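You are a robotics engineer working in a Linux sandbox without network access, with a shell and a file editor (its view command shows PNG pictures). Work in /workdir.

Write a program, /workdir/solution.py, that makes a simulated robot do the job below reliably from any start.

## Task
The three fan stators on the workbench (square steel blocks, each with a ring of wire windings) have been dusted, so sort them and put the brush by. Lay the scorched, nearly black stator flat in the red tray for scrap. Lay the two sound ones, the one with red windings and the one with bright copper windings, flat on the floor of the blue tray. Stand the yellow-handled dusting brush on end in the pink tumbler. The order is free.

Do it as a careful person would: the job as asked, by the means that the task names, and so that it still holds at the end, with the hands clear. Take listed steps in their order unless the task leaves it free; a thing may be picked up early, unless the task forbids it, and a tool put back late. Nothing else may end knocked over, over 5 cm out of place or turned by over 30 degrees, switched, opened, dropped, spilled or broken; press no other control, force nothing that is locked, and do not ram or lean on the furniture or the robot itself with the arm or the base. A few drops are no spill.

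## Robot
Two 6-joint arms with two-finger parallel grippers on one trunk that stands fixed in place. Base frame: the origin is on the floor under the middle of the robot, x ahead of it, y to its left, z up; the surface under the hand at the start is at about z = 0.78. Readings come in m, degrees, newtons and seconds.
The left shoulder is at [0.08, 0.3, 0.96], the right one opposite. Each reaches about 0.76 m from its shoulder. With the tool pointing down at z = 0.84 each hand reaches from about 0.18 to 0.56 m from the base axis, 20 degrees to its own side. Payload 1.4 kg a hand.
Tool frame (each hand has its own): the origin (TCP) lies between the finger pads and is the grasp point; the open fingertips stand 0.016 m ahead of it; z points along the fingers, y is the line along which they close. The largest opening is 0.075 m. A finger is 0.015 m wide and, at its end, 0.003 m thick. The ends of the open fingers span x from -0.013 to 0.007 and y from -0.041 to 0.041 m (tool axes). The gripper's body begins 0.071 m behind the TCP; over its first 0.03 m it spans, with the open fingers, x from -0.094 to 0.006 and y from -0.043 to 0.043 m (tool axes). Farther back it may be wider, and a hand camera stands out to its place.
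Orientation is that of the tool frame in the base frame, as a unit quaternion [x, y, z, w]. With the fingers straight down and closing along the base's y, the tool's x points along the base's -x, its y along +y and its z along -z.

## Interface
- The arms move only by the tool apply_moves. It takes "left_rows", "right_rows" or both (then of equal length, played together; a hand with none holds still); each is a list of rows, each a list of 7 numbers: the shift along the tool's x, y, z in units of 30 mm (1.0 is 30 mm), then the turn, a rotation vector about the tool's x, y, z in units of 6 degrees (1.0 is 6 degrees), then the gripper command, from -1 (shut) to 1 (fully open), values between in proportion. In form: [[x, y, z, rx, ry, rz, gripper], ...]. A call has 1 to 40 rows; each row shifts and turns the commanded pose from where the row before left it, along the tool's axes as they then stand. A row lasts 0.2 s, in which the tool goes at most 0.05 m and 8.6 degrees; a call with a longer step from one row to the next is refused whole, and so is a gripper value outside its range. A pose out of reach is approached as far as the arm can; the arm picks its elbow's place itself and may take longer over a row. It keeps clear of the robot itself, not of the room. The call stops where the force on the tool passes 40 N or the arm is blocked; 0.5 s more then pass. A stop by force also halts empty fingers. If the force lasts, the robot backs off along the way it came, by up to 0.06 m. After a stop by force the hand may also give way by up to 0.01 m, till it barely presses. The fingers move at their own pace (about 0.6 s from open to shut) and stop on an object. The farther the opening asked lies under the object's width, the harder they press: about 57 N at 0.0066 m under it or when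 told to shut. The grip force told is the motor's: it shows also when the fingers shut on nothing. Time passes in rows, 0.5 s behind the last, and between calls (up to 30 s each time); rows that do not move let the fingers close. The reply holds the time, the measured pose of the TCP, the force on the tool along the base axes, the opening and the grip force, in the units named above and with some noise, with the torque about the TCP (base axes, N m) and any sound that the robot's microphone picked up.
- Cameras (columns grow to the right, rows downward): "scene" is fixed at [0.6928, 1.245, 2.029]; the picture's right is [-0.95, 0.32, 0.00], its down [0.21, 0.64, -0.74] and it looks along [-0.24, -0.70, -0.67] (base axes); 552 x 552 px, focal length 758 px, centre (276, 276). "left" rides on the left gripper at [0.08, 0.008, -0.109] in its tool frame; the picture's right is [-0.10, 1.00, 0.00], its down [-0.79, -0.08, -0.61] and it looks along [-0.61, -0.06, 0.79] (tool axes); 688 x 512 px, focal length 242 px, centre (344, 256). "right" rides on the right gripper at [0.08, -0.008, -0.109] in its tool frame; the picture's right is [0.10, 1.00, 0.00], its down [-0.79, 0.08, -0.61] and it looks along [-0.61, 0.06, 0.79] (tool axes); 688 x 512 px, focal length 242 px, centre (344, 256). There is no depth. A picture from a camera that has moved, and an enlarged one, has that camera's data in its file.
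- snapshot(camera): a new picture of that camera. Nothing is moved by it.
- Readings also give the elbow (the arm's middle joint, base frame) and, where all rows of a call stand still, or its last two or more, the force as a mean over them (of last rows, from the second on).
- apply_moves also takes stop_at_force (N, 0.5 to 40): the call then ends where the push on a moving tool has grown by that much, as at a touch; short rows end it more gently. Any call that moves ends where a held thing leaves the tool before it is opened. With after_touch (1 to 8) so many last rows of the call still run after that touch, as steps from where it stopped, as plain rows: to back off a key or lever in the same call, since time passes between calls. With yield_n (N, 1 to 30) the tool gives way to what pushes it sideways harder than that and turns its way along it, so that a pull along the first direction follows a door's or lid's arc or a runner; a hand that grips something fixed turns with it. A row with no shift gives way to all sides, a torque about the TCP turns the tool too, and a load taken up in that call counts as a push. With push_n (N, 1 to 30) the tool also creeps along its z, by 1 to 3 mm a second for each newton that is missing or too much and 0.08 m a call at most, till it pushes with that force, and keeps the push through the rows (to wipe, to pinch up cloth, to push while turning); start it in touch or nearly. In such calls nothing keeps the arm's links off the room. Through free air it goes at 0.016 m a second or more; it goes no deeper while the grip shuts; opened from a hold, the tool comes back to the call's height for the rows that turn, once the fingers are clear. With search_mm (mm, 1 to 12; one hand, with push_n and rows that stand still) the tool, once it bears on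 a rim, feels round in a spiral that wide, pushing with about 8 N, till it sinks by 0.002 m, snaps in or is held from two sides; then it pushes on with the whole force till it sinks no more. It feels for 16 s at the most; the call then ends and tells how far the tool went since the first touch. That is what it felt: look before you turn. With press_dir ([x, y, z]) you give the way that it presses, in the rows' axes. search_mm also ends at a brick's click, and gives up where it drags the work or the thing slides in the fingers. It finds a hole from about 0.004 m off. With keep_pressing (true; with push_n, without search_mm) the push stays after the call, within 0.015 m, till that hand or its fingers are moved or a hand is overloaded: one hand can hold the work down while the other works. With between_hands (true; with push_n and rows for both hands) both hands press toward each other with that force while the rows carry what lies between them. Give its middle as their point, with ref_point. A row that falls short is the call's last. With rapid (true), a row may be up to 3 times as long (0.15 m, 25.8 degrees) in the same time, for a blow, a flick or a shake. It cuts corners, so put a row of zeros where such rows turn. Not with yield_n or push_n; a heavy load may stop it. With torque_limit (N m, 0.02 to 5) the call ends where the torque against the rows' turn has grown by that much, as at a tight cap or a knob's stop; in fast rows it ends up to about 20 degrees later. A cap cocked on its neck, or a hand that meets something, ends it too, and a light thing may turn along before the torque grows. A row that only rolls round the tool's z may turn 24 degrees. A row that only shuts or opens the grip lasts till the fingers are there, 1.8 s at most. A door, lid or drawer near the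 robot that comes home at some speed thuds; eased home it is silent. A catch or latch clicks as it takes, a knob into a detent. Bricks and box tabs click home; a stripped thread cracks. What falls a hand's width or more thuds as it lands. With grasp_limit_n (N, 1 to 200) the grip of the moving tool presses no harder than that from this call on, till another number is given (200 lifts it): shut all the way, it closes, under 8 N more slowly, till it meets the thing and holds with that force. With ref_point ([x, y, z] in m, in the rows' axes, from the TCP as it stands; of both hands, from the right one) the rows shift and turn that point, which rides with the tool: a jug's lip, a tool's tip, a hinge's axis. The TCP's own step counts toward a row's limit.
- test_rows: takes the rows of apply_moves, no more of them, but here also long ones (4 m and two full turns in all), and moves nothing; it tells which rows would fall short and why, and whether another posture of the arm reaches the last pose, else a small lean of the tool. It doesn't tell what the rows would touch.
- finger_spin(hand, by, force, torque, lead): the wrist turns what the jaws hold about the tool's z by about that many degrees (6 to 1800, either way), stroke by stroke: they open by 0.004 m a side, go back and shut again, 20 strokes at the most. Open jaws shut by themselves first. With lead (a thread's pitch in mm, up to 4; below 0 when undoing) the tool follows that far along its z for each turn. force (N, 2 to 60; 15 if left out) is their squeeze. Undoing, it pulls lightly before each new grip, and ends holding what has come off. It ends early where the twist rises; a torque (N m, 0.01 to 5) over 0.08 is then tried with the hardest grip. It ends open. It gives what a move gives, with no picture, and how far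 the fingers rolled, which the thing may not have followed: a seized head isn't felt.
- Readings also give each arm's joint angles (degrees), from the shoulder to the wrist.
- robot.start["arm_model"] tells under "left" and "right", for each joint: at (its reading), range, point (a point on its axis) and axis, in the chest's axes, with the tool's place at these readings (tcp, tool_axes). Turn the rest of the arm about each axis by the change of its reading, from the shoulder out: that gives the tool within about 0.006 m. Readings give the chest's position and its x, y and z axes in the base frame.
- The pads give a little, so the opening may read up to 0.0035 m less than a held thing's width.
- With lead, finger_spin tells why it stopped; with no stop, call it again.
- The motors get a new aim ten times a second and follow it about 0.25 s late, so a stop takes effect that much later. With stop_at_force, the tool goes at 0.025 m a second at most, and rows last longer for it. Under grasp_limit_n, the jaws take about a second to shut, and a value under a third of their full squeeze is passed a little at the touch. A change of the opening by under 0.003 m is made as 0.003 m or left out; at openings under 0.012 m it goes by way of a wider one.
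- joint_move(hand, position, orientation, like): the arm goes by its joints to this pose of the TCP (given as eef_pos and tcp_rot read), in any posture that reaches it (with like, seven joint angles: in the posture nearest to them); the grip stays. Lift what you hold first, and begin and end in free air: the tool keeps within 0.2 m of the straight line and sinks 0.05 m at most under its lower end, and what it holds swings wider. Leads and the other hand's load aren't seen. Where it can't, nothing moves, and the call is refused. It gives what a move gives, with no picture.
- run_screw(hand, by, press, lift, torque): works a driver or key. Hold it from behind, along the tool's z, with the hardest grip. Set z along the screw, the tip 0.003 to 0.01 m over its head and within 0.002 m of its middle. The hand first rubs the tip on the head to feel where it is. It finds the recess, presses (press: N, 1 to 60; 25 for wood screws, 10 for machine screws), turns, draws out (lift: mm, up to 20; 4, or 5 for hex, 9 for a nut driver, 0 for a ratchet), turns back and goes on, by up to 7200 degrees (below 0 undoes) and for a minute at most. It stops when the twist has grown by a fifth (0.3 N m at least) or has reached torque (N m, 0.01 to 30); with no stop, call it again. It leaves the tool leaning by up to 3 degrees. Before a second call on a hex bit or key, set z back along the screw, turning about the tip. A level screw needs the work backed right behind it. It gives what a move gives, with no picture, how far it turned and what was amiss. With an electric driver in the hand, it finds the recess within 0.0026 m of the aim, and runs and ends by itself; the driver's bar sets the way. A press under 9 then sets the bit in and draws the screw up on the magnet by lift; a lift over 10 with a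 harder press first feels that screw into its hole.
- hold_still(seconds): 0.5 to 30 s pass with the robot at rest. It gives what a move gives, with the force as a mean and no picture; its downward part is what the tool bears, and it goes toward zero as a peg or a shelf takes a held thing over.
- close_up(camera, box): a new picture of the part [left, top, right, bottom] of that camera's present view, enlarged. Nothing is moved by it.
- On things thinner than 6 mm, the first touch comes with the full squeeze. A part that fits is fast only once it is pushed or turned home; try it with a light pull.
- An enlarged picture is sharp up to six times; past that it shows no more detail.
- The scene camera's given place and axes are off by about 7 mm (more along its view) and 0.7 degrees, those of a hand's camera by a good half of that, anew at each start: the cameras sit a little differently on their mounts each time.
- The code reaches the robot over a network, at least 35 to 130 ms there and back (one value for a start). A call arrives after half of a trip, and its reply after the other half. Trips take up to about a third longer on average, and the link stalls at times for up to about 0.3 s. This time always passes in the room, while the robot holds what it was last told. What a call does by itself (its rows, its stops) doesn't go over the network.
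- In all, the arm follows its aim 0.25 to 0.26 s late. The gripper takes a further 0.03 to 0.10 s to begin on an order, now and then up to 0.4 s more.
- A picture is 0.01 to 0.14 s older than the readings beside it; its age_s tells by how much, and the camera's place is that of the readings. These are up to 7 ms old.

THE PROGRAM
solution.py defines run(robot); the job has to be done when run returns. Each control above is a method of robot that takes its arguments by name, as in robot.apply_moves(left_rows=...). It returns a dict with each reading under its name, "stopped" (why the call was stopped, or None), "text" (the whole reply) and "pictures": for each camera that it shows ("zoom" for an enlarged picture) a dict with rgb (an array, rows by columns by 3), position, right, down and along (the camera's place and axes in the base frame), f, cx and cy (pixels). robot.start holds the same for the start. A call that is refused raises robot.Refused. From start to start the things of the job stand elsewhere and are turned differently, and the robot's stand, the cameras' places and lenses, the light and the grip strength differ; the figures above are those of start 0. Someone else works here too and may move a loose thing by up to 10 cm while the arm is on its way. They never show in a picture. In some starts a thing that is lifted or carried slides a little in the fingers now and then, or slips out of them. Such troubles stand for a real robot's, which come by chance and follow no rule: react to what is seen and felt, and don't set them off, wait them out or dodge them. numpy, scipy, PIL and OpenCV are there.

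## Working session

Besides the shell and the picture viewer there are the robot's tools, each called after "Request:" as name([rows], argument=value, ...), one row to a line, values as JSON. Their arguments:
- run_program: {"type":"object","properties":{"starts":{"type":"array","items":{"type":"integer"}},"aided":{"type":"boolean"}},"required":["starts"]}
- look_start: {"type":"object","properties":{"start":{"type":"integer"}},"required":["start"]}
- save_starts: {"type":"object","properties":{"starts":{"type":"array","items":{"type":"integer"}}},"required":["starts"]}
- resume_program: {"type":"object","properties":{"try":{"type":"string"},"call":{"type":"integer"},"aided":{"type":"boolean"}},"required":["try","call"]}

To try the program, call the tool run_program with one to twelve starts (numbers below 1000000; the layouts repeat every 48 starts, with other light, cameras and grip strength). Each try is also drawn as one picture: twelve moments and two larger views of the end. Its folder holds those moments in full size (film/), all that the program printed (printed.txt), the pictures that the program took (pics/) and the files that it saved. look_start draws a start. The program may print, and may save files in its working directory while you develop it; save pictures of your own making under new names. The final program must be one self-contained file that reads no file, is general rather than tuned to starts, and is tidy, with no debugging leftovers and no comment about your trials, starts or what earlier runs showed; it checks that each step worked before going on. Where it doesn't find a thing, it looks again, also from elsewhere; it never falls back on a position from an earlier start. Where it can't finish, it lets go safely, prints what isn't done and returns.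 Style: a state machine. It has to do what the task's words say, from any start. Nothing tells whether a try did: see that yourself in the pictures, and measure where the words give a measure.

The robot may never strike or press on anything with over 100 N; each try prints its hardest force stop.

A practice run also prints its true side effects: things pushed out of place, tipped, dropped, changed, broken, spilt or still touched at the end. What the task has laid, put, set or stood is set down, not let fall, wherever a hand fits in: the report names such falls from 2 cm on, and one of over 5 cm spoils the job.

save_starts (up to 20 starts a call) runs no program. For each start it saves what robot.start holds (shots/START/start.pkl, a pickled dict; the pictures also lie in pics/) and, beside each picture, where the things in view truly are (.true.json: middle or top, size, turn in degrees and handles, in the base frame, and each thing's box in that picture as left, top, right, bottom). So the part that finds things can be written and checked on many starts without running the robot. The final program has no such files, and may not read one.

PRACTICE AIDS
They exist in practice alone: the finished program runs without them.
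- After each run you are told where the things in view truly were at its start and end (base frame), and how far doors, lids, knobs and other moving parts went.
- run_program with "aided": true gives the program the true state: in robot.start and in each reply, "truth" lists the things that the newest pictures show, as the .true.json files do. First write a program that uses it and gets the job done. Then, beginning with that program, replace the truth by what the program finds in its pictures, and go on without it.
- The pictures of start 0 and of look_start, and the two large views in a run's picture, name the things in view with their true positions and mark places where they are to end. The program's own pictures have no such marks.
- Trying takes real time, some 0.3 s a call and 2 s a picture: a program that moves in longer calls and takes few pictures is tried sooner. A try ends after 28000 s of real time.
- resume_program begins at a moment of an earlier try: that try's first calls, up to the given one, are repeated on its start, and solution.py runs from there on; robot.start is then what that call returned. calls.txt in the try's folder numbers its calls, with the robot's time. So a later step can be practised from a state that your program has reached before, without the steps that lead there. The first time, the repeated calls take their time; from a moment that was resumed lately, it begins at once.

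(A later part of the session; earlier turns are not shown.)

```bash
cd /workdir/dev; wc -l p*.py; sed -n 290,420p p2_vision.py
```

```text
  383 p1_body.py
  407 p2_vision.py
  250 p3_survey.py
  259 p4_hand.py
  242 p5_plan.py
  452 p6_job.py
   28 probe1.py
   14 probe2.py
   14 probe3.py
 2049 total
        if mark.feature == "edge" and thing.kind != "brush":
            mark = mark.where(np.abs(dot(mark.along, unit(eye - mark.points))) < 0.93)
        keep = view.shows(thing.pose.to_world(mark.points))
        if keep.any() and mark.weight:
            share = min(1.0, 2.5 * keep.mean())
            shown.append(replace(mark.where(keep), weight=mark.weight * share))
    return shown


@dataclass
class Doubt:
    """How far a guess may be off: sideways at most, and as a rule in place (m) and turn (degrees)."""
    reach: float
    side: float
    height: float
    tilt: float
    spin: float


def fit(view, guesses, doubt, axes=np.eye(3)):
    """The thing that best explains the view, and its match; the doubt holds along the given axes."""
    tilt, spin = np.radians([doubt.tilt, doubt.spin])
    likely = np.array([doubt.side, doubt.side, doubt.height, tilt, tilt, spin])
    spread = np.minimum(likely, [0.004, 0.004, 0.008, 0.12, 0.12, 0.12])
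    steps = np.arange(-int(doubt.reach / 0.006), int(doubt.reach / 0.006) + 1) * 0.006
    shifts = np.stack(grid(steps, steps, *[[0.0]] * 4), axis=-1)

    def changed(guess, changes):
        along_base = np.concatenate([changes[..., :3] @ axes.T, changes[..., 3:] @ axes.T], axis=-1)
        return Thing(guess.name, moved(guess.pose, along_base))

    def improve(guess, change, haze, narrowing):
        marks = marks_in(view, changed(guess, change))

        def worth(changes):
            oddness = np.log1p((changes / (2 * likely + 1e-9)) ** 2).sum(axis=-1)
            return view.match(marks, changed(guess, changes).pose, haze) - 0.02 * oddness

        if narrowing is None:
            values = worth(shifts)
            return values.max(), guess, shifts[values.argmax()]
        change, value = maximise(worth, change, spread * narrowing, 8)
        return value, guess, change

    found = [(0, guess, np.zeros(6)) for guess in guesses]
    for haze, narrowing, keep in ((4.0, None, 7), (1.5, 1.0, 2), (0.5, 0.4, 1), (0.3, 0.15, 1)):
        found = [improve(guess, change, haze, narrowing) for _, guess, change in found]
        found = sorted(found, key=lambda result: -result[0])[:keep]
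    thing = changed(*found[0][1:])
    return thing, view.match(marks_in(view, thing), thing.pose[None], 0.5)[0]


def plate_marks(eye):
    x, y, z = PLATE_HALF
    outline = edges(1.0, [frame(x, y, z) + PLATE_MIDDLE, frame(x, y, -z) + PLATE_MIDDLE], 30)
    return [outline.where(unblocked(outline.points, eye, trunk_distance))]


def finger_marks(tool, gap):
    finger = FINGER_OUTLINE + [0, (gap - FULL_GAP) / 2, 0]
    flesh = finger[[1, 4]].mean(axis=0) + np.outer(np.linspace(0, 0.8, 8),
                                                   finger[[0, 5]].mean(axis=0) - finger[1])
    sides = ([1, -1, 1], [1, 1, 1])
    return [edges(1.0, [tool.to_world(finger * side) for side in sides], 10),
            Mark("grey", 0.3, tool.to_world(np.concatenate([flesh * side for side in sides])))]


def mount_error(picture, marks, shift, degrees):
    """How a camera really sits in its stated axes, judged by marks on the robot, and the match."""
    view = View(picture, norm(marks[0].points.mean(axis=0) - picture.pose.p))
    marks = [mark.where(view.shows(mark.points)) for mark in marks]
    if not all(len(mark.points) for mark in marks):
        return ORIGIN, 0.0
    likely = np.repeat([shift, np.radians(degrees)], 3)

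    def worth(changes, pixels):
        seeming = picture.pose @ moved(ORIGIN, changes).inverse() @ picture.pose.inverse()
        return view.match(marks, seeming, pixels / view.mm) - 0.003 * norm(changes / likely) ** 2

    change, match = np.zeros(6), 0.0
    for pixels, widening in ((3.0, 1.5), (1.0, 0.5), (0.4, 0.2)):
        change, match = maximise(lambda c: worth(c, pixels), change, likely * widening, 6, 300)
    return moved(ORIGIN, change), match


def spots(view, name, count, decoy=None):
    """The places over the bench that look most like a thing from afar, best first.

    A decoy is a tray whose walls look alike and are left out.
    """
    feature, width = LOOKS["stator" if name in STATORS else name]
    x, y = np.meshgrid(np.arange(-0.15, 0.9, 0.01), np.arange(-0.7, 0.7, 0.01))
    points = np.stack([x, y, 0 * x + BENCH + 0.9 * SIZES[name][2]], axis=-1)
    if feature == "shape":
        models = Thing(name, Pose(points.reshape(-1, 3), np.eye(3))).resting(BENCH)
        marks = tumbler_marks(models.half, view.eye - [0.5, 0, BENCH])
        peaks = view.match(marks, models.pose, 2.5).reshape(x.shape)
    else:
        look = view.sample(feature, view.picture.project(points), 4.0)
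        if decoy:
            look *= unblocked(points.reshape(-1, 3), view.eye, lambda p: decoy.distance(p) - 0.012,
                              -0.06, 0.02).reshape(x.shape)
        peaks = blur(look, width / 0.04) - blur(look, width / 0.015)
    peaks[box_distance(points - PLATE_MIDDLE, PLATE_HALF[:2]) < 0] = 0
    found = []
    while len(found) < count and peaks.max() > 0.02:
        found.append(points.reshape(-1, 3)[peaks.argmax()])
        peaks[norm(points - found[-1]) < 0.8 * width] = 0
    return found


def winding_colour(view, stator):
    """How brightly a stator's windings glow beside the lit bench, and how red they are."""
    windings = stator_marks(stator.half, stator.pose.to_local(view.eye))[0]
    points = stator.pose.to_world(windings.points)
    pixels = view.picture.project(points[view.shows(points) | ~view.shows(points).any()])[None]
    return np.array([np.percentile(view.sample("glow", pixels, 1.0), 75),
                     np.median(view.sample("hue", pixels, 1.0))])
```

```bash
cd /workdir/dev; cat p3_survey.py
```

```text
from p2_vision import *
#--

# ---------------------------------------------------------------- cameras

# The least match with which a thing counts as seen.
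SEEN = {"stator": 0.42, "brush": 0.45, "tumbler": 0.4, "tray": 0.38}
SURE = 0.55
SEEN_IN_HAND = {"stator": 0.3, "brush": 0.45}

ROLLING_RANGE = 0.35  # how far a stator may lie from where it was missed

# Glow and hue of each stator's windings, and how much these vary.
WINDING_COLOURS = {"scorched stator": (0.2, 0.11), "red stator": (0.98, 0.24),
                   "copper stator": (0.93, 0.08)}
WINDING_SPREAD = np.array([0.2, 0.06])

# Distances from a stator's known place, and how much they speak against its name, for each camera.
STAYING = {"scene": ([0.02, 0.04], [-25, 0]), "hand": ([0.035, 0.07, 0.15], [-25, 0, 15])}


class Camera:
    """A camera on a hand, or the scene camera that watches both, with its stated place put right."""

    def __init__(self, robot, name, hand=None, watched=()):
        self.robot, self.name, self.hand, self.watched = robot, name, hand, watched
        self.whole = Picture.read(robot.start["pictures"][name])
        self.seat = hand.stated.inverse() @ self.whole.pose if hand else self.whole.pose
        self.cast = colour_cast(self.whole)
        self.error, self.trust = ORIGIN, 0.0

    @property
    def pose(self):
        return (self.hand.pose if self.hand else ORIGIN) @ self.seat @ self.error

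    def snapshot(self, box=None):
        if box:
            reply = self.robot.close_up(camera=self.name, box=box)
        else:
            reply = self.robot.snapshot(camera=self.name)
        picture = Picture.read(reply["pictures"]["zoom" if box else self.name])
        return replace(picture, rgb=(picture.rgb.astype(np.float32) + 8) / self.cast - 8)

    def put_right(self, picture):
        belief = self.hand.pose @ self.hand.stated.inverse() if self.hand else ORIGIN
        return replace(picture, pose=belief @ picture.pose @ self.error)

    def calibrate(self):
        """Find the camera's true seat from the empty fingers or the trunk, until that is sure."""
        if self.trust > (0.9 if self.hand else 0.4):
            return
        picture = self.snapshot()
        if self.hand:
            marks = finger_marks(self.hand.stated, self.hand.gap)
            error, match = mount_error(picture, marks, 0.004, 0.3)
        else:
            error, match = mount_error(picture, plate_marks(picture.pose.p), 0.007, 0.5)
        if match > max(self.trust, 0.3):
            self.error, self.trust = error, match

    def overview(self):
        picture = self.put_right(self.snapshot())
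        return View(picture, 1.25 * (picture.pose.p[2] - BENCH))

    def view(self, thing, margin, others=()):
        """An enlarged view of a thing and a margin round it; None if that is out of the picture."""
        whole = replace(self.whole, pose=self.pose)
        radius = norm(thing.half[:2]) + margin
        outline = [circle(12, radius, z) for z in (-radius / 2, radius / 2)]
        pixels = whole.project(thing.pose.p + np.concatenate(outline))
        low = np.clip(pixels.min(axis=0), 0, whole.size).astype(int)
        high = np.clip(pixels.max(axis=0), 0, whole.size).astype(int)
        if (high - low).min() < 12:
            return None
        small = (high - low).max() < 0.75 * whole.size.max()
        picture = self.snapshot([*low.tolist(), *high.tolist()] if small else None)
        if self.hand:
            balls = carried(self.hand.pose, self.hand.arm.hand_balls(self.hand.gap)[:-3])
        else:
            balls = np.concatenate([hand.balls() for hand in self.watched])
        solids = [trunk_distance] + [other.distance for other in others
                                     if norm(other.pose.p - thing.pose.p) < 0.25]
        return View(self.put_right(picture), norm(thing.pose.p - whole.pose.p), solids, balls)


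def levelled(thing, pivot):
    """The thing turned about a pivot till the one of its axes that is most upright is quite so."""
    axis = thing.pose.R[:, np.abs(thing.pose.R[2]).argmax()]
    if abs(axis[2]) < 0.98:
        return thing
    righting = turn(np.cross(axis * np.sign(axis[2]), UP))
    return Thing(thing.name, Pose(pivot + righting @ (thing.pose.p - pivot), righting @ thing.pose.R))


def bench_edge(view, things):
    """A frame on the bench's near edge, with x inward: where the wood begins, short of the things."""
    heading, distance = grid(np.arange(-90, 91, 1.5), np.arange(0.1, 0.5, 0.01))
    frames = Pose.turned(about(2, heading)) @ ORIGIN.shifted(np.outer(distance, [1, 0, 0]) + BENCH * UP)
    ground = np.stack(grid([-0.02, -0.01, 0.01, 0.02], np.linspace(-0.5, 0.5, 50), [0.0]), axis=-1)
    wood = view.sample("wood", view.picture.project(frames.to_world(ground)), 3.0)
    outer, inner = np.moveaxis(wood.reshape(len(wood), 2, 2, -1).mean(axis=2), 1, 0)
    contrast = (inner * (1 - outer) - outer).mean(axis=1)
    inward = frames.inverse().to_world(np.array([thing.pose.p for thing in things]))[..., 0]
    return frames[np.where(inward.min(axis=1) > 0, contrast, -np.inf).argmax()]


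class Survey:
    """What one camera makes out of the job's things from where it is."""

    def __init__(self, camera, known, clues):
        self.camera, self.known, self.clues = camera, known, clues
        self.overview = camera.overview()
        self.found = {}
        self.stators = []  # each with its view, not yet named
        for name in ("tumbler", "red tray", "blue tray"):
            self.keep(*self.best_lying(name))
        self.find_stators()
        self.find_brush()

    def keep(self, thing, match):
        if thing and match > SEEN[thing.kind]:
            self.found[thing.name] = thing

    def others(self, name):
        """The things that may hide this one."""
        things = [*self.found.values(), *(stator for stator, _ in self.stators)]
        return [thing for thing in things if thing.name != name]

    def view(self, name, spot, margin):
        """An enlarged view of a spot; a hand's camera isn't trusted far off or at its picture's rim."""
        local = self.overview.picture.pose.to_local(spot)
        if self.camera.hand and (norm(local) > 0.5 or norm(local[:2]) > local[2]):
            return None
        return self.camera.view(Thing(name, Pose(spot, np.eye(3))), margin, self.others(name))

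    def floor(self, name, spot):
        return floor_at(spot, self.others(name)) if name in GOALS else BENCH

    def fit_resting(self, view, name, spot, turns, reach, tilt=0.0):
        """The best fit of a thing that rests on the bench or in a tray, in one of some turns."""
        ray, hand = spot - view.eye, self.camera.hand
        middle = Thing(name, Pose(spot, np.eye(3))).resting(BENCH, ray if "tray" not in name else UP)
        guesses = [Thing(name, Pose(middle.pose.p, R)).resting(self.floor(name, spot), ray) for R in turns]
        doubt = Doubt(reach, 1.0, 0.008 if hand or tilt else 0.0, max(tilt, 4.0 * bool(hand)), 90.0)
        return fit(view, guesses, doubt)

    def grounded(self, thing):
        """A fitted thing set level and on its floor; that takes out much of the camera's error."""
        hand = self.camera.hand
        thing = levelled(thing, hand.pose.p if hand else thing.pose.p)
        return thing.resting(self.floor(thing.name, thing.pose.p), thing.pose.p - self.overview.eye)

    def best_lying(self, name):
        """The best fit of a container or the lying brush; a container that has stayed counts for more."""
        reach = 0.09 if "tray" in name else 0.06
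        span = {"tumbler": 1, "red tray": 90, "blue tray": 180, "brush": 360}[name]
        last = [self.known[name].pose.p] if name in self.known and name not in GOALS else []
        best = None, 0.0
        for spot in last + spots(self.overview, name, 3):
            view = self.view(name, spot, reach * 0.6)
            if view:
                thing, match = self.fit_resting(view, name, spot, about(2, np.arange(0, span, 15.0)), reach)
                match += 0.1 * any(norm(thing.pose.p - place) < 0.01 for place in last)
                best = max(best, (self.grounded(thing), match), key=lambda result: result[1])
            if best[1] >= 0.7:
                break
        return best

    def stator_trials(self, last):
        """Places to try for a stator, and whether for one that leans or stands on edge there.

        First come their last places and where wire shows, then round the places where one is lost.
        """
        wire = spots(self.overview, STATORS[0], 12, self.found.get("red tray"))
        for tipped in (False, True):
            yield from ((spot, tipped) for spot in last + wire)
        for place in [place for place in last if self.is_free(place, 0.05)]:
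            for step in circle(6, 0.055):
                yield from ((place + step, False), (place + step, True))

    def is_free(self, place, room):
        return all(norm(place - stator.pose.p) > room for stator, _ in self.stators)

    def find_stators(self):
        spin, tilt = grid(np.arange(0, 360, 20.0), [30.0, 60.0, 90.0])
        lying, leaning = about(2, np.arange(0, 90, 15.0)), about(2, spin) @ about(0, tilt)
        last = [self.known[name].pose.p if name in self.known else self.clues[name]
                for name in STATORS if name in self.known or name in self.clues]
        last, unsure = [np.append(place[:2], BENCH + 0.025) for place in last], []
        for spot, tipped in self.stator_trials(last):
            if len(self.stators) == len(STATORS):
                break
            view = self.is_free(spot, 0.045) and self.view(STATORS[0], spot, 0.035)
            if not view:
                continue
            fits = [self.fit_resting(view, name, spot, leaning if tipped else lying, 0.036, 12.0 * tipped)
                    for name in ("red stator", "copper stator")]
            stator, match = max(fits, key=lambda result: result[1])
            match -= 0.06 * tipped
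            if match > SURE and self.is_free(stator.pose.p, 0.04):
                self.stators.append((stator, view))
            elif match > SEEN["stator"] and any(norm(spot - place) < ROLLING_RANGE for place in last):
                unsure.append((match, stator, view))
        for _, stator, view in sorted(unsure, key=lambda result: -result[0]):
            if len(self.stators) < len(STATORS) and self.is_free(stator.pose.p, 0.04):
                self.stators.append((stator, view))
        self.name_stators()

    def name_stators(self):
        """Tell them apart by their windings' colours and by where they were before."""
        costs = np.zeros((len(self.stators), len(STATORS)))
        for i, (stator, view) in enumerate(self.stators):
            colour = winding_colour(view, stator)
            for j, name in enumerate(STATORS):
                costs[i, j] = norm((colour - WINDING_COLOURS[name]) / WINDING_SPREAD) ** 2
                if name in self.known:
                    gone = norm(self.known[name].pose.p - self.grounded(stator).pose.p)
                    costs[i, j] += np.interp(gone, *STAYING["hand" if self.camera.hand else "scene"])
        for i, j in zip(*linear_sum_assignment(costs)):
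            stator, view = self.stators[i]
            pose, tilt = levelled(stator, stator.pose.p).pose, 0.0 if stator.is_flat else 4.0
            stator, _ = self.fit_resting(view, STATORS[j], pose.p, pose.R[None], 0.012, tilt)
            self.found[STATORS[j]] = self.grounded(stator)

    def find_brush(self):
        """Unless it plainly lies on the bench, a stood or lost brush may be in the tumbler."""
        tumbler = self.found.get("tumbler", self.known.get("tumbler"))
        lying, match = self.best_lying("brush")
        self.keep(lying, match)
        if "brush" in self.known:
            doubtful = abs(self.known["brush"].pose.R[2, 0]) > 0.8
        else:
            doubtful = "brush" in self.clues
        if tumbler and doubtful and match < 0.7:
            self.keep(*self.brush_in(tumbler))

    def brush_in(self, tumbler):
        """Often seen end on, a standing brush is judged by how much of its colour shows."""
        view = self.camera.view(Thing("brush", tumbler.pose.shifted(0.06 * UP)), 0.0, [tumbler])
        if view is None:
            return None, 0.0
        x, y = np.meshgrid(*[np.arange(-0.06, 0.061, 0.002)] * 2)
        over = tumbler.pose.p + np.stack([x, y, 0 * x + 0.075], axis=-1)
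        area = view.sample("straw", view.picture.project(over), 1.0).sum() * 0.002 ** 2
        way, lean, spin, end = grid(np.arange(0, 360, 60.0), [16.0], [0.0, 60.0, 120.0], [-90.0, 90.0])
        turns = about(2, way) @ about(1, lean) @ about(2, spin) @ about(1, end)
        guesses = [Thing("brush", Pose(tumbler.pose.p + 0.036 * R[:, 0] * np.sign(R[2, 0]), R))
                   for R in turns]
        brush, _ = fit(view, guesses, Doubt(0.012, 0.008, 0.004, 8.0, 45.0))
        return brush if tumbler.holds(brush) else guesses[0], area / (4 * np.prod(brush.half[1:]))
```

```bash
cd /workdir/dev; cat t85.py; cat build.py; ls ../runs | tail -30
```

```text
import json,cv2,numpy as np,whole as W,sys
from dataclasses import replace
d='/workdir/runs/073_start5128/pics/'
def pic(n):
    j=json.load(open(d+n+'.json'));j['rgb']=cv2.imread(d+n+'.png')[...,::-1].copy();return W.Picture.read(j)
cast=W.colour_cast(pic('000_scene'))
P=pic('006_scene');P=replace(P,rgb=(P.rgb.astype(np.float32)+8)/cast-8)
marks=W.plate_marks(P.pose.p)
for k in range(3):
    e,m=W.mount_error(P,marks,0.007,0.5);print(round(m,2),(e.p*1e3).round(),np.degrees(W.Rotation.from_matrix(e.R).as_rotvec()).round(2))
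im=cv2.resize(cv2.imread(d+'006_scene.png'),None,fx=1.6,fy=1.6)
T=np.array([[0.337,0.109,0.802],[0.561,-0.154,0.799],[0.491,0.03,0.804],[0.416,-0.072,0.785],[0.586,0.117,0.829],[0.379,-0.329,0.794],[0.397,0.251,0.805]])
for Q,c in((P,(0,255,0)),(replace(P,pose=P.pose@e),(0,0,255))):
    for p in np.concatenate([k.points.reshape(-1,3) for k in marks]+[T]):
        cv2.circle(im,tuple((Q.project(p)*1.6).astype(int).tolist()),2,c,-1)
cv2.imwrite('/workdir/view/cal.png',im)
import sys
parts=['p1_body','p2_vision','p3_survey','p4_hand','p5_plan','p6_job']
out=''
for p in parts:
    s=open(f'/workdir/dev/{p}.py').read()
    out+=s if p==parts[0] else '\n\n'+s.split('#--\n',1)[1].lstrip('\n')
open('/workdir/dev/whole.py','w').write(out)
if 'final' in sys.argv: open('/workdir/solution.py','w').write(out)
else: open('/workdir/solution.py','w').write("import sys\nsys.path.insert(0,'/workdir/dev')\nfrom trace_run import run\n")
print(len(out.splitlines()),'lines')
069_start5104
069_start5105
069_start5106
069_start5107
070_start5106
071_start5106
072_start5108
072_start5109
072_start5110
072_start5111
072_start5112
072_start5113
072_start5114
072_start5115
072_start5116
072_start5142
072_start5146
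072_start5154
073_start5117
073_start5118
073_start5119
073_start5120
073_start5121
073_start5122
073_start5123
073_start5124
073_start5125
073_start5126
073_start5127
073_start5128
```

```bash
cd /workdir/dev; cat p1_body.py
```

```text
"""Sort three fan stators into two trays and stand the dusting brush in the tumbler."""
from collections import Counter
from contextlib import suppress
from dataclasses import dataclass, replace
from enum import Enum, auto
from itertools import product

import cv2
import numpy as np
from scipy.optimize import linear_sum_assignment
from scipy.spatial.transform import Rotation, Slerp

UP = np.array([0.0, 0.0, 1.0])
BENCH = 0.78
FULL_GAP = 0.075

# Outer sizes of the things of the job, along their own axes.
SIZES = {
    "scorched stator": (0.062, 0.062, 0.044),
    "red stator": (0.060, 0.060, 0.038),
    "copper stator": (0.062, 0.062, 0.047),
    "brush": (0.161, 0.031, 0.010),
    "tumbler": (0.065, 0.065, 0.098),
    "red tray": (0.140, 0.140, 0.050),
    "blue tray": (0.200, 0.140, 0.028),
}
GOALS = {
    "scorched stator": "red tray",
    "red stator": "blue tray",
    "copper stator": "blue tray",
    "brush": "tumbler",
}
STATORS = [name for name in GOALS if name.endswith("stator")]
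TRAY_WALL = 0.004
TRAY_FLOOR = 0.003
TUMBLER_FLOOR = 0.007

# The plate of the trunk that bears the arms.
PLATE_MIDDLE = np.array([0.041, 0.0, 0.825])
PLATE_HALF = np.array([0.121, 0.4335, 0.030])
FEET_BERTH = 0.022  # the robot lets its hands come no nearer to the arms' feet


# ---------------------------------------------------------------- geometry

def dot(a, b):
    return np.einsum("...i,...i->...", a, b)


def norm(v):
    return np.sqrt(dot(v, v))


def unit(v):
    return v / norm(v)[..., None]


def turn(rotvec):
    """Rotation matrices of rotation vectors (radians)."""
    rotvec = np.asarray(rotvec, float)
    matrices = Rotation.from_rotvec(rotvec.reshape(-1, 3)).as_matrix()
    return matrices.reshape(rotvec.shape + (3,))


def about(axis, degrees):
    """Rotation matrices about the x (0), y (1) or z (2) axis."""
    return turn(np.radians(degrees)[..., None] * np.eye(3)[axis])


def grid(*ranges):
    """Every combination of the given values, as one flat array for each range."""
    return [a.ravel() for a in np.meshgrid(*ranges, indexing="ij")]


def ramp(value, off, on):
    """0 at off, 1 at on, and no farther."""
    return np.clip((value - off) / (on - off), 0, 1)


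def circle(count, radius=1.0, z=0.0):
    angles = np.arange(count) * 2 * np.pi / count
    return np.stack([radius * np.cos(angles), radius * np.sin(angles), 0 * angles + z], axis=-1)


def frame(x, y, z):
    """The corners of a level rectangle, the first one twice."""
    return np.array([(x, y, z), (-x, y, z), (-x, -y, z), (x, -y, z), (x, y, z)])


def box_distance(points, half):
    beyond = [np.abs(points[..., i]) - size for i, size in enumerate(half)]
    outside = np.sqrt(sum(np.maximum(gap, 0) ** 2 for gap in beyond))
    return outside + np.minimum(np.maximum.reduce(beyond), 0)


@dataclass
class Pose:
    """A place p and a rotation matrix R, or arrays of them."""
    p: np.ndarray
    R: np.ndarray

    def __matmul__(self, other):
        return Pose(self.p + dot(self.R, other.p[..., None, :]), self.R @ other.R)

    def __getitem__(self, index):
        return Pose(self.p[index], self.R[index])

    @classmethod
    def turned(cls, R):
        return cls(np.zeros(R.shape[:-1]), R)

    def flat(self):
        return Pose(self.p.reshape(-1, 3), self.R.reshape(-1, 3, 3))

    def inverse(self):
        back = np.swapaxes(self.R, -1, -2)
        return Pose(-dot(back, self.p[..., None, :]), back)

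    def shifted(self, shift):
        p = self.p + shift
        return Pose(p, np.broadcast_to(self.R, p.shape + (3,)))

    def to_world(self, points):
        return self.p[..., None, :] + points @ np.swapaxes(self.R, -1, -2)

    def to_local(self, points):
        return (points - self.p) @ self.R


ORIGIN = Pose.turned(np.eye(3))


def moved(pose, changes):
    """The pose shifted (m) and turned (radians) along the base's axes."""
    return Pose(pose.p + changes[..., :3], turn(changes[..., 3:]) @ pose.R)


def change_between(start, end):
    """The shift and turn by which one pose is moved to another."""
    return np.concatenate([end.p - start.p, Rotation.from_matrix(end.R @ start.R.T).as_rotvec()])


def within(change, metres, degrees):
    return norm(change[:3]) < metres and norm(change[3:]) < np.radians(degrees)


def maximise(worth, start, spread, rounds, count=100):
    """Evolution strategy: the best of some rounds of trials spread about a start."""
    rng = np.random.default_rng(0)
    mean, shape = np.array(start, float), np.diag(spread)
    best, best_worth = mean, -np.inf
    for _ in range(rounds):
        trials = mean + rng.normal(size=(count, len(shape))) @ shape
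        trials[0], trials[1] = best, mean
        values = worth(trials)
        elite = trials[np.argsort(-values)[:count // 7]]
        best, best_worth = elite[0], values.max()
        shape = (elite - 0.5 * (mean + elite.mean(axis=0))) / np.sqrt(len(elite))
        mean = elite.mean(axis=0)
    return best, best_worth


def tool_axes(heading, lean):
    """Fingers down, then leaning away from the camera towards the heading (degrees)."""
    return about(2, heading) @ about(1, 180.0 - np.asarray(lean))


@dataclass
class Thing:
    name: str
    pose: Pose

    @property
    def kind(self):
        return self.name.split()[-1]

    @property
    def half(self):
        return np.array(SIZES[self.name]) / 2

    def distance(self, points):
        """Signed distance of points from the thing; a tray counts by its walls only."""
        local, half = self.pose.to_local(points), self.half
        if self.kind == "tumbler":
            flat = np.stack([norm(local[..., :2]), local[..., 2]], axis=-1)
            return box_distance(flat, half[1:])
        if self.kind == "tray":
            wall = box_distance(local[..., :2], half[:2] - TRAY_WALL / 2)
            return box_distance(np.stack([wall, local[..., 2]], axis=-1), [TRAY_WALL / 2, half[2]])
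        return box_distance(local, half - 0.004) - 0.004

    def balls(self):
        """Balls (x, y, z, radius) in the thing's own frame that stand for its outside."""
        if self.kind == "brush":
            x = np.linspace(-0.0755, 0.0755, 9)
            return np.stack([x, 0 * x, 0 * x, 0 * x + 0.005], axis=-1)
        side, ring = self.half[0] - 0.009, self.half[2] - 0.009
        centres = [frame(side, side, 0)[:4], circle(8, side, ring), circle(8, side, -ring)]
        return np.insert(np.concatenate(centres), 3, 0.009, axis=1)

    @property
    def bottom(self):
        """The height of its lowest point."""
        return lowest(carried(self.pose, self.balls())) if self.name in GOALS else (
            self.pose.p[..., 2] - self.half[2])

    @property
    def is_flat(self):
        return abs(self.pose.R[2, 2]) > 0.99

    @property
    def on_edge(self):
        return abs(self.pose.R[2, 2]) < 0.35

    @property
    def shakiness(self):
        """How wide a berth it needs: the tumbler is light, and a brush on end in it is a lever."""
        return {"tumbler": 1, "brush": 2 * (abs(self.pose.R[2, 0]) > 0.5)}.get(self.kind, 0)

    @property
    def foot(self):
        """The middle of a stator's lower face or a standing brush's lower end; else its middle."""
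        axis = 0 if self.kind == "brush" else 2
        return self.pose.p - self.pose.R[:, axis] * np.round(self.pose.R[2, axis]) * self.half[axis]

    def resting(self, floor, way=UP):
        """The thing slid along a way till it touches a floor."""
        shift = np.multiply.outer(floor - self.bottom, way / way[2])
        return Thing(self.name, self.pose.shifted(shift))

    def holds(self, thing):
        """Whether this tray or tumbler has the thing in it as the job asks."""
        if self.kind == "tumbler":
            return abs(thing.pose.R[2, 0]) > 0.8 and self.distance(thing.foot) < 0.003
        inside = box_distance(self.pose.to_local(thing.pose.p), self.half[:2] - 0.028) < 0
        return inside and thing.is_flat

    def spun(self, degrees, axis=UP):
        return Thing(self.name, Pose(self.pose.p, turn(np.radians(degrees) * axis) @ self.pose.R))


def floor_at(points, things):
    """The height of the bench, or of a tray's floor, under points."""
    in_trays = [box_distance(thing.pose.to_local(points), thing.half[:2]) < 0
                for thing in things if thing.kind == "tray"]
    return BENCH + TRAY_FLOOR * np.any(in_trays, axis=0)


# ---------------------------------------------------------------- the robot's body

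class Arm:
    """Closed-form kinematics and a ball model of one arm.

    Joints: swing, shoulder, elbow, wrist pitch, wrist yaw, roll (radians).
    """
    UPPER, FORE, WRIST, HAND = 0.264, 0.2522, 0.0741, 0.1662
    SHOULDER_OFFSET, TCP_OFFSET, CRANK = 0.02, 0.0441, 0.2402

    # One finger in the tool's axes: x, z and half of its thickness there.
    FINGER = np.array([
        (-0.005, 0.0135, 0.002), (0.005, 0.0135, 0.002), (-0.011, 0, 0.004), (0.003, 0, 0.004),
        (-0.025, -0.02, 0.007), (0, -0.02, 0.007), (-0.045, -0.04, 0.01), (-0.024, -0.04, 0.01),
        (-0.003, -0.04, 0.01), (-0.082, -0.06, 0.013), (-0.045, -0.06, 0.013),
        (-0.006, -0.06, 0.013)])
    PALM = np.array([
        (-0.082, -0.031, -0.08, 0.013), (-0.082, 0.031, -0.08, 0.013), (-0.082, 0, -0.09, 0.02),
        (-0.006, -0.031, -0.08, 0.013), (-0.006, 0.031, -0.08, 0.013), (-0.006, 0, -0.08, 0.013),
        (-0.044, 0, -0.1, 0.033), (-0.044, 0, -0.14, 0.033), (-0.044, 0, -0.175, 0.035),
        (0.015, 0, -0.126, 0.01), (0.045, 0, -0.126, 0.012), (0.085, 0, -0.125, 0.019)])

    def __init__(self, side):
        self.side = side
        self.base = np.array([0.06, 0.3 * side, 0.96])
        self.low = np.radians([-148, -88, 34, -88, -88, -118])
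        self.high = np.radians([148, 118, 175, 88, 88, 118])

    def solve(self, pose):
        """Joint angles for tool poses; out of reach, the elbow ends past its limit."""
        x, z = pose.R[..., 0], pose.R[..., 2]
        wrist = pose.p - self.HAND * z - self.TCP_OFFSET * x - self.base
        swing = np.arctan2(wrist[..., 1], wrist[..., 0])
        out = np.stack([np.cos(swing), np.sin(swing), 0 * swing], axis=-1)
        slope = np.arctan2(dot(z, out), z[..., 2]) % (2 * np.pi)
        r = dot(wrist, out) - self.SHOULDER_OFFSET - self.WRIST * np.sin(slope)
        h = wrist[..., 2] - self.WRIST * np.cos(slope)
        cosine = (r * r + h * h - self.UPPER ** 2 - self.FORE ** 2) / (2 * self.UPPER * self.FORE)
        bend = np.arccos(np.clip(cosine, -1, 1))
        shoulder = np.arctan2(r, h) - np.arctan2(self.FORE * np.sin(bend),
                                                 self.UPPER + self.FORE * np.cos(bend))
        elbow = bend + self.CRANK
        yaw = np.arcsin(np.clip(dot(z, np.cross(UP, out)), -1, 1))
        unrolled = np.cos(slope)[..., None] * out - np.sin(slope)[..., None] * UP
        roll = np.arctan2(dot(x, np.cross(z, unrolled)), dot(x, unrolled))
        return np.stack([swing, shoulder, elbow, slope - shoulder - elbow, yaw, roll], axis=-1)

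    def within_reach(self, poses):
        """The poses, drawn in where the arm would lock straight, out where the camera meets its foot."""
        step = 0.002 * unit((poses.p - self.base) * [1, 1, 0])
        for _ in range(40):
            camera = carried(poses, self.PALM[-1:])
            cramped = feet_distance(camera[..., :3]) < camera[..., 3] + FEET_BERTH
            stretched = self.solve(poses)[..., 2:3] < np.radians(29)
            if not (cramped | stretched).any():
                break
            poses = poses.shifted(step * cramped - step * stretched)
        return poses

    def slack(self, q):
        """Degrees to the nearest joint limit; negative for postures that can't be had."""
        return np.degrees(np.minimum(q - self.low, self.high - q).min(axis=-1))

    def links(self, q):
        """The tool's pose, and balls (x, y, z, radius) along the arm."""
        swing, shoulder, elbow, pitch, yaw, roll = np.moveaxis(q, -1, 0)
        out = np.stack([np.cos(swing), np.sin(swing), 0 * swing], axis=-1)

        def sloping(angle):
            return np.sin(angle)[..., None] * out + np.cos(angle)[..., None] * UP

        slope = shoulder + elbow + pitch
        at_shoulder = self.base + self.SHOULDER_OFFSET * out
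        at_elbow = at_shoulder + self.UPPER * sloping(shoulder)
        at_pitch = at_elbow + self.FORE * sloping(shoulder + elbow - self.CRANK)
        at_wrist = at_pitch + self.WRIST * sloping(slope)
        z = np.cos(yaw)[..., None] * sloping(slope) + np.sin(yaw)[..., None] * np.cross(UP, out)
        unrolled = sloping(slope + np.pi / 2)
        x = np.cos(roll)[..., None] * unrolled + np.sin(roll)[..., None] * np.cross(z, unrolled)
        tool = Pose(at_wrist + self.HAND * z + self.TCP_OFFSET * x,
                    np.stack([x, np.cross(z, x), z], axis=-1))
        centres = [at_elbow + (at_pitch - at_elbow) * t for t in np.linspace(0, 1, 5)]
        centres += [0.3 * at_shoulder + 0.7 * at_elbow, at_wrist - 0.055 * unrolled]
        centres = np.stack(centres, axis=-2)
        return tool, np.concatenate([centres, np.full(centres.shape[:-1] + (1,), 0.048)], axis=-1)

    def hand_balls(self, gap):
        x, z, r = self.FINGER.T
        fingers = [np.stack([x, sign * (gap / 2 + r), z, r], axis=-1) for sign in (-1, 1)]
        return np.concatenate(fingers + [self.PALM])

    def balls(self, q, gap):
        """Balls in the base frame: fingers, palm, camera, forearm, one on the upper arm, wrist."""
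        tool, links = self.links(q)
        return np.concatenate([carried(tool, self.hand_balls(gap)), links], axis=-2)


def carried(pose, balls):
    """Balls given in a moving frame, at that frame's poses."""
    centres = pose.to_world(balls[:, :3])
    radii = np.broadcast_to(balls[:, 3:], centres.shape[:-1] + (1,))
    return np.concatenate([centres, radii], axis=-1)


def feet_distance(points):
    """Distance from the posts on which the arms stand."""
    return box_distance(np.abs(points - [0.06, 0, 0.93]) - [0, 0.3, 0], [0.045, 0.045, 0.07])


def trunk_distance(points):
    """Distance from the mast, the plate that bears the arms and their feet on it."""
    mast = norm(points[..., :2] - [-0.04, 0]) - 0.04
    plate = box_distance(points - PLATE_MIDDLE, PLATE_HALF)
    return np.minimum(np.minimum(mast, plate), feet_distance(points))


def lowest(balls):
    return (balls[..., 2] - balls[..., 3]).min(axis=-1)


def clearance(balls, things, berth=0.007):
    """The least room between sets of balls and the trunk or the things; shaky ones get a berth."""
    points = balls[..., :3]
    room = np.minimum(trunk_distance(points), feet_distance(points) - FEET_BERTH)
    for thing in things:
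        room = np.minimum(room, thing.distance(points) - berth * thing.shakiness)
    return (room - balls[..., 3]).min(axis=-1)


def sight_room(points, eye, balls):
    """How far the line from each point to the eye stays outside a set of balls."""
    rays = unit(eye - points)[..., None, :]
    offsets = balls[..., None, :, :3] - points[..., None, :]
    nearest = np.maximum(dot(offsets, rays), 0)[..., None] * rays
    return (norm(offsets - nearest) - balls[..., None, :, 3]).min(axis=-1)
```

```bash
cd /workdir/dev; sed -n 1,290p p2_vision.py
```

```text
from p1_body import *
#--
# ---------------------------------------------------------------- seeing

FINEST = 2500.0  # pixels a metre; finer pictures are shrunk to this
WOOD = np.array([0.18, -0.21])  # the bench's tint: red and blue against green, as logarithms

# The feature by which each thing is spotted from afar, and the width of its patch.
LOOKS = {"stator": ("wire", 0.06), "brush": ("yellow", 0.06), "tumbler": ("shape", 0.06),
         "red tray": ("red", 0.14), "blue tray": ("blue", 0.16)}

# The brush from tail to bristles: place along it, half width and half thickness.
BRUSH_OUTLINE = np.array([
    (-0.0795, 0.0035, 0.003), (-0.064, 0.007, 0.005), (-0.050, 0.0085, 0.005),
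    (-0.036, 0.0085, 0.005), (-0.006, 0.0065, 0.005), (0.004, 0.008, 0.005),
    (0.018, 0.0125, 0.005), (0.050, 0.013, 0.005), (0.078, 0.0165, 0.005)])
BRUSH_JOINTS = np.array([-0.063, 0.019, 0.050])  # where handle, ferrule and bristles begin

# The outline of an open finger, as the hand's camera sees it.
FINGER_OUTLINE = np.array([
    (-0.0324, 0.0375, -0.0250), (-0.0035, 0.0367, 0.0114), (0.0045, 0.0384, 0.0164),
    (0.0054, 0.0396, 0.0155), (0.0001, 0.0480, -0.0057), (0.0078, 0.0572, -0.0480)])


def blur(image, sigma):
    return cv2.GaussianBlur(image, (0, 0), max(sigma, 0.3))


@dataclass
class Picture:
    rgb: np.ndarray
    pose: Pose
    focal: float
    centre: np.ndarray

    @classmethod
    def read(cls, data):
        axes = np.stack([data["right"], data["down"], data["along"]], axis=-1)
        pose = Pose(np.array(data["position"]), Rotation.from_matrix(axes).as_matrix())
        return cls(data["rgb"], pose, data["f"], np.array([data["cx"], data["cy"]]))

    @property
    def size(self):
        return np.array(self.rgb.shape[1::-1])

    def project(self, points):
        local = self.pose.to_local(points)
        return self.centre + self.focal * local[..., :2] / np.maximum(local[..., 2:], 0.005)

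    def shrunk(self, scale):
        rgb = cv2.resize(self.rgb, None, fx=scale, fy=scale, interpolation=cv2.INTER_AREA)
        return Picture(rgb, self.pose, self.focal * scale, self.centre * scale)


def light_and_tint(rgb):
    logs = np.log(blur(rgb.astype(np.float32), 0.7) + 8)
    return logs.mean(axis=2), blur(logs[..., ::2] - logs[..., 1:2], 0.8)


def colour_cast(picture):
    """A camera's cast in red, green and blue, by the commonest colour where the bench must be."""
    x, y = grid(np.arange(0.3, 0.75, 0.02), np.arange(-0.55, 0.55, 0.02))
    pixels = picture.project(np.stack([x, y, 0 * x + BENCH], axis=-1)).astype(int)
    column, row = pixels[((pixels >= 0) & (pixels < picture.size)).all(axis=-1)].T
    tints = light_and_tint(blur(picture.rgb, 1.5))[1][row, column]
    alike = norm(tints[:, None] - tints) < 0.05
    votes = alike.sum(axis=1) * np.exp(-(norm(tints - WOOD) / 0.075) ** 2)
    if votes.max(initial=0) < 3:
        return np.ones(3, np.float32)
    red, blue = np.median(tints[alike[votes.argmax()]], axis=0) - WOOD
    return np.exp([red, 0, blue], dtype=np.float32)


def feature_maps(rgb, mm):
    """What each pixel looks like, at mm pixels a millimetre; the wood in view trims the tint."""
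    light, tint = light_and_tint(rgb)
    wood = (np.abs(tint - WOOD) < 0.11).all(axis=-1)
    shows_wood = wood.mean() > 0.1
    if shows_wood:
        tint -= np.median(tint[wood], axis=0) - WOOD
    full_light = np.percentile(light[wood] if shows_wood else light, 85)  # clear of shadows and dark things
    red, blue = cv2.split(tint)

    tone = np.dstack([light, 1.5 * red, 1.5 * blue])
    gx, gy = (cv2.Sobel(tone, -1, *order, scale=1 / 8) for order in ((1, 0), (0, 1)))
    xx, yy, xy = (blur(dot(a, b), 0.8) for a, b in ((gx, gx), (gy, gy), (gx, gy)))
    strength = xx + yy + 0.025 ** 2

    disc = cv2.getStructuringElement(cv2.MORPH_ELLIPSE, (2 * max(1, int(1.5 * mm)) + 1,) * 2)
    glints = np.minimum(cv2.morphologyEx(light, cv2.MORPH_TOPHAT, disc), 0.35)
    smooth = blur(light, 0.4 * mm)
    ring = np.round(3.2 * mm * circle(8)[:, :2]).astype(int)
    around = np.min([np.roll(smooth, step, axis=(0, 1)) for step in ring], axis=0)
    return {
        "edge cos": (xx - yy) / strength,
        "edge sin": 2 * xy / strength,
        "wire": ramp(blur(glints, 1.2 * mm), 0.05, 0.14) * ramp(blur(red, 1.2 * mm), 0.14, 0.28),
        "glint": ramp(glints, 0.03, 0.15),
        "hole": ramp(around - smooth, 0.03, 0.35),
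        "red": ramp(red, 0.4, 0.6) * ramp(blue + 0.5 * red, -0.1, 0.05),
        "blue": ramp(blue - red, 0.25, 0.5),
        "yellow": ramp(blue, -0.45, -0.7) * ramp(red + 0.25 * blue, 0.2, 0.08),
        "straw": ramp(red + blue, -0.12, -0.22) * ramp(red, 0.0, 0.06),
        "orange": ramp(red, 0.33, 0.48) * ramp(blue + 0.5 * red, -0.05, -0.2),
        "pink": ramp(blue, -0.17, -0.11) * ramp(red, 0.04, 0.09) * ramp(red, 0.33, 0.26),
        "grey": ramp(red - blue, 0.3, 0.15) * ramp(blue - red, 0.3, 0.15) * ramp(light, 5.1, 4.7),
        "wood": ramp(norm(tint - WOOD), 0.13, 0.08),
        "glow": light - full_light + 1.6 * red - 1.3 * blue,
        "hue": red + blue,
    }


class View:
    """A picture made ready for finding things at about a distance from its camera.

    Solids (distance functions) and balls are what may stand in the way.
    """

    def __init__(self, picture, distance, solids=(), balls=None):
        self.picture = picture.shrunk(min(1.0, FINEST * distance / picture.focal))
        self.eye = picture.pose.p
        self.mm = self.picture.focal / distance / 1000
        self.maps = feature_maps(self.picture.rgb, self.mm)
        self.blurred = {}
        self.solids, self.balls = solids, balls

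    def map(self, name, haze):
        if (name, haze) not in self.blurred:
            self.blurred[name, haze] = blur(self.maps[name].astype(np.float32), haze * self.mm)
        return self.blurred[name, haze]

    def sample(self, name, pixels, haze):
        """A map, blurred by haze millimetres, at rows of pixels."""
        spots = (pixels - 0.5).astype(np.float32)
        return cv2.remap(self.map(name, haze), spots, None, cv2.INTER_LINEAR)

    def shows(self, points):
        pixels = self.picture.project(points)
        shown = ((pixels > 1) & (pixels < self.picture.size - 1)).all(axis=-1)
        for solid in self.solids:
            shown &= unblocked(points, self.eye, solid, last=0.15)
        if self.balls is not None:
            shown &= sight_room(points, self.eye, self.balls) > 0.004
        return shown

    def match(self, marks, poses, haze):
        """How well the picture bears out a thing's marks at each pose; 1 at the very best."""
        total = np.zeros(len(poses.p))
        for mark in marks:
            pixels = self.picture.project(poses.to_world(mark.points))
            if mark.feature == "edge":
                ahead = self.picture.project(poses.to_world(mark.points + 0.001 * mark.along))
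                u, v = np.moveaxis(ahead - pixels, -1, 0)
                values = ((v * v - u * u) * self.sample("edge cos", pixels, haze)
                          - 2 * u * v * self.sample("edge sin", pixels, haze)) / (u * u + v * v + 1e-9)
            else:
                values = self.sample(mark.feature, pixels, haze)
            total += mark.weight * values.mean(axis=-1)
        return total


@dataclass
class Mark:
    """Points of a thing at which a feature shows, or with a negative weight must not."""
    feature: str
    weight: float
    points: np.ndarray
    along: np.ndarray = None

    def where(self, keep):
        along = None if self.along is None else self.along[keep]
        return Mark(self.feature, self.weight, self.points[keep], along)


def edges(weight, lines, count):
    """An edge mark with count points on each piece of some lines of corners."""
    starts = np.concatenate([line[:-1] for line in lines])
    steps = np.concatenate([np.diff(line, axis=0) for line in lines])
    shares = (np.arange(count)[:, None, None] + 0.5) / count
    return Mark("edge", weight, (starts + shares * steps).reshape(-1, 3),
                np.tile(unit(steps), (count, 1)))


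def unblocked(points, eye, distance, first=0.003, last=0.07):
    """Which points have a ray to the eye that is free over a stretch of it."""
    steps = np.minimum(np.arange(first, last, 0.0035), norm(eye - points)[:, None])[..., None]
    return distance(points[:, None] + unit(eye - points)[:, None] * steps).min(axis=1) > 0


def stator_marks(half, eye):
    side, wire, coil = half[0], 0.0062, 0.0232
    face, crown = half[2] - 2 * wire, half[2] - wire

    def solid(p):
        radius = norm(p[..., :2])
        block = np.maximum(box_distance(p, [side - 0.001, side - 0.001, face]), 0.017 - radius)
        return np.minimum(block, np.hypot(radius - coil, np.abs(p[..., 2]) - crown) - wire) + 0.0005

    def seen(mark):
        return mark.where(unblocked(mark.points, eye, solid))

    near = np.sign(eye[2])
    windings = [circle(20, coil + wire * np.cos(a), sign * (crown + wire * np.sin(a)))
                for a in np.radians([15, 90, 165]) for sign in (1, -1)]
    halo = np.concatenate([circle(24, side + 0.005, near * z) for z in (face, crown)]
                          + [circle(8, 0.008, near * crown), circle(8, 0.016, 0)])
    beside = halo[unblocked(halo, eye, lambda p: np.hypot(
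        norm(p[..., :2]) - coil, np.abs(p[..., 2]) - crown) - wire - 0.002, first=-0.06)]
    corner, across = side - 0.0045, unit(np.cross(eye, UP))
    flanks = [corner * np.sign(way) + 0.0045 * way + np.outer([-face, face], UP)
              for way in (across, -across)]
    facing = ramp(abs(unit(eye)[2]), 0.15, 0.45)
    return [seen(Mark("wire", 0.35, np.concatenate(windings))), Mark("wire", -0.35, beside),
            seen(Mark("hole", 0.3 * facing, frame(corner, corner, near * face)[:4])),
            seen(edges(0.35, [frame(side, side, face), frame(side, side, -face)], 10)),
            edges(0.3 * (1 - facing), flanks, 6)]


def brush_marks(eye):
    facing = unit(eye * [0, 1, 1])
    across = np.cross(facing, [1, 0, 0])

    def sections(x):
        """The spine, and from there the ways to the flank and to the side that faces the eye."""
        width, depth = (np.interp(x, BRUSH_OUTLINE[:, 0], BRUSH_OUTLINE[:, i]) for i in (1, 2))
        return (np.outer(x, [1, 0, 0]), np.outer(np.hypot(width * across[1], depth * across[2]), across),
                np.outer(1 / np.hypot(facing[1] / width, facing[2] / depth), facing))

    def face(first, last, count):
        middle, side, front = sections(np.linspace(first, last, count))
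        return np.concatenate([middle + 0.8 * front + share * side for share in (-0.6, 0, 0.6)])

    spine, flank, _ = sections(np.linspace(BRUSH_OUTLINE[0, 0], BRUSH_OUTLINE[-1, 0], 33))
    outside = [spine + sign * (flank + 0.004 * across) for sign in (-1, 1)]
    joints = [middle + front + np.outer([-0.6, 0.6], side)
              for middle, side, front in zip(*sections(BRUSH_JOINTS))]
    handle, ferrule, bristles = BRUSH_JOINTS
    tail = face(handle - 0.012, handle - 0.002, 3)
    return [Mark("yellow", 0.3, face(handle + 0.002, ferrule, 16)),
            Mark("yellow", 0.2, face(bristles - 0.012, bristles - 0.001, 5)),
            Mark("yellow", -0.25, face(bristles + 0.001, bristles + 0.012, 5)),
            Mark("yellow", -0.45, np.concatenate(outside)),
            Mark("orange", 0.1, tail), Mark("yellow", -0.05, tail),
            edges(0.3, [spine + flank, spine - flank], 1), edges(0.15, joints, 7)]


def tumbler_marks(half, eye):
    rim = circle(36, half[0] - 0.001, half[2])
    foot = circle(36, half[0] - 0.006, 0.001 - half[2])
    across = unit(np.cross(eye, UP))
    sides = [np.stack([sign * half[0] * across + half * UP,
                       sign * (half[0] - 0.005) * across - half * UP]) for sign in (-1, 1)]
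    mouth = np.concatenate([circle(16, share * half[0], half[2]) for share in (0.4, 0.8)])
    halo = circle(36, half[0] + 0.006, half[2])
    base = edges(0.05, [np.concatenate([foot, foot[:1]])], 1)
    return [Mark("pink", 0.3, mouth), Mark("pink", -0.2, halo[halo[:, :2] @ eye[:2] < 0]),
            Mark("glint", 0.2, rim), edges(0.25, [np.concatenate([rim, rim[:1]])], 1),
            edges(0.2, sides, 12), base.where(base.points[:, :2] @ eye[:2] > 0)]


def tray_marks(name, eye):
    tray = Thing(name, ORIGIN)
    x, y, z = tray.half

    def loops(grown):
        return [frame(x + grown, y + grown, z), frame(x + grown, y + grown, -z)]

    def walls(points):
        return tray.distance(points) + 0.0005

    halo = edges(0, loops(0.006), 8).points
    outline = edges(0.4, loops(0) + [frame(x - TRAY_WALL, y - TRAY_WALL, TRAY_FLOOR - z)], 8)
    colour = name.split()[0]
    return [Mark(colour, 0.6, edges(0, loops(-0.005) + loops(-0.035), 6).points),
            Mark(colour, -0.6, halo[unblocked(halo, eye, lambda p: walls(p) - 0.003, -0.12, 0.12)]),
            outline.where(unblocked(outline.points, eye, walls, last=0.12))]


def marks_in(view, thing):
    """The marks of a thing that a view can show; one mostly hidden counts for less."""
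    eye = thing.pose.to_local(view.eye)
    if thing.kind == "stator":
        marks = stator_marks(thing.half, eye)
    elif thing.kind == "tumbler":
        marks = tumbler_marks(thing.half, eye)
    else:
        marks = brush_marks(eye) if thing.kind == "brush" else tray_marks(thing.name, eye)
    shown = []
    for mark in marks:
        if mark.feature == "edge" and thing.kind != "brush":
```

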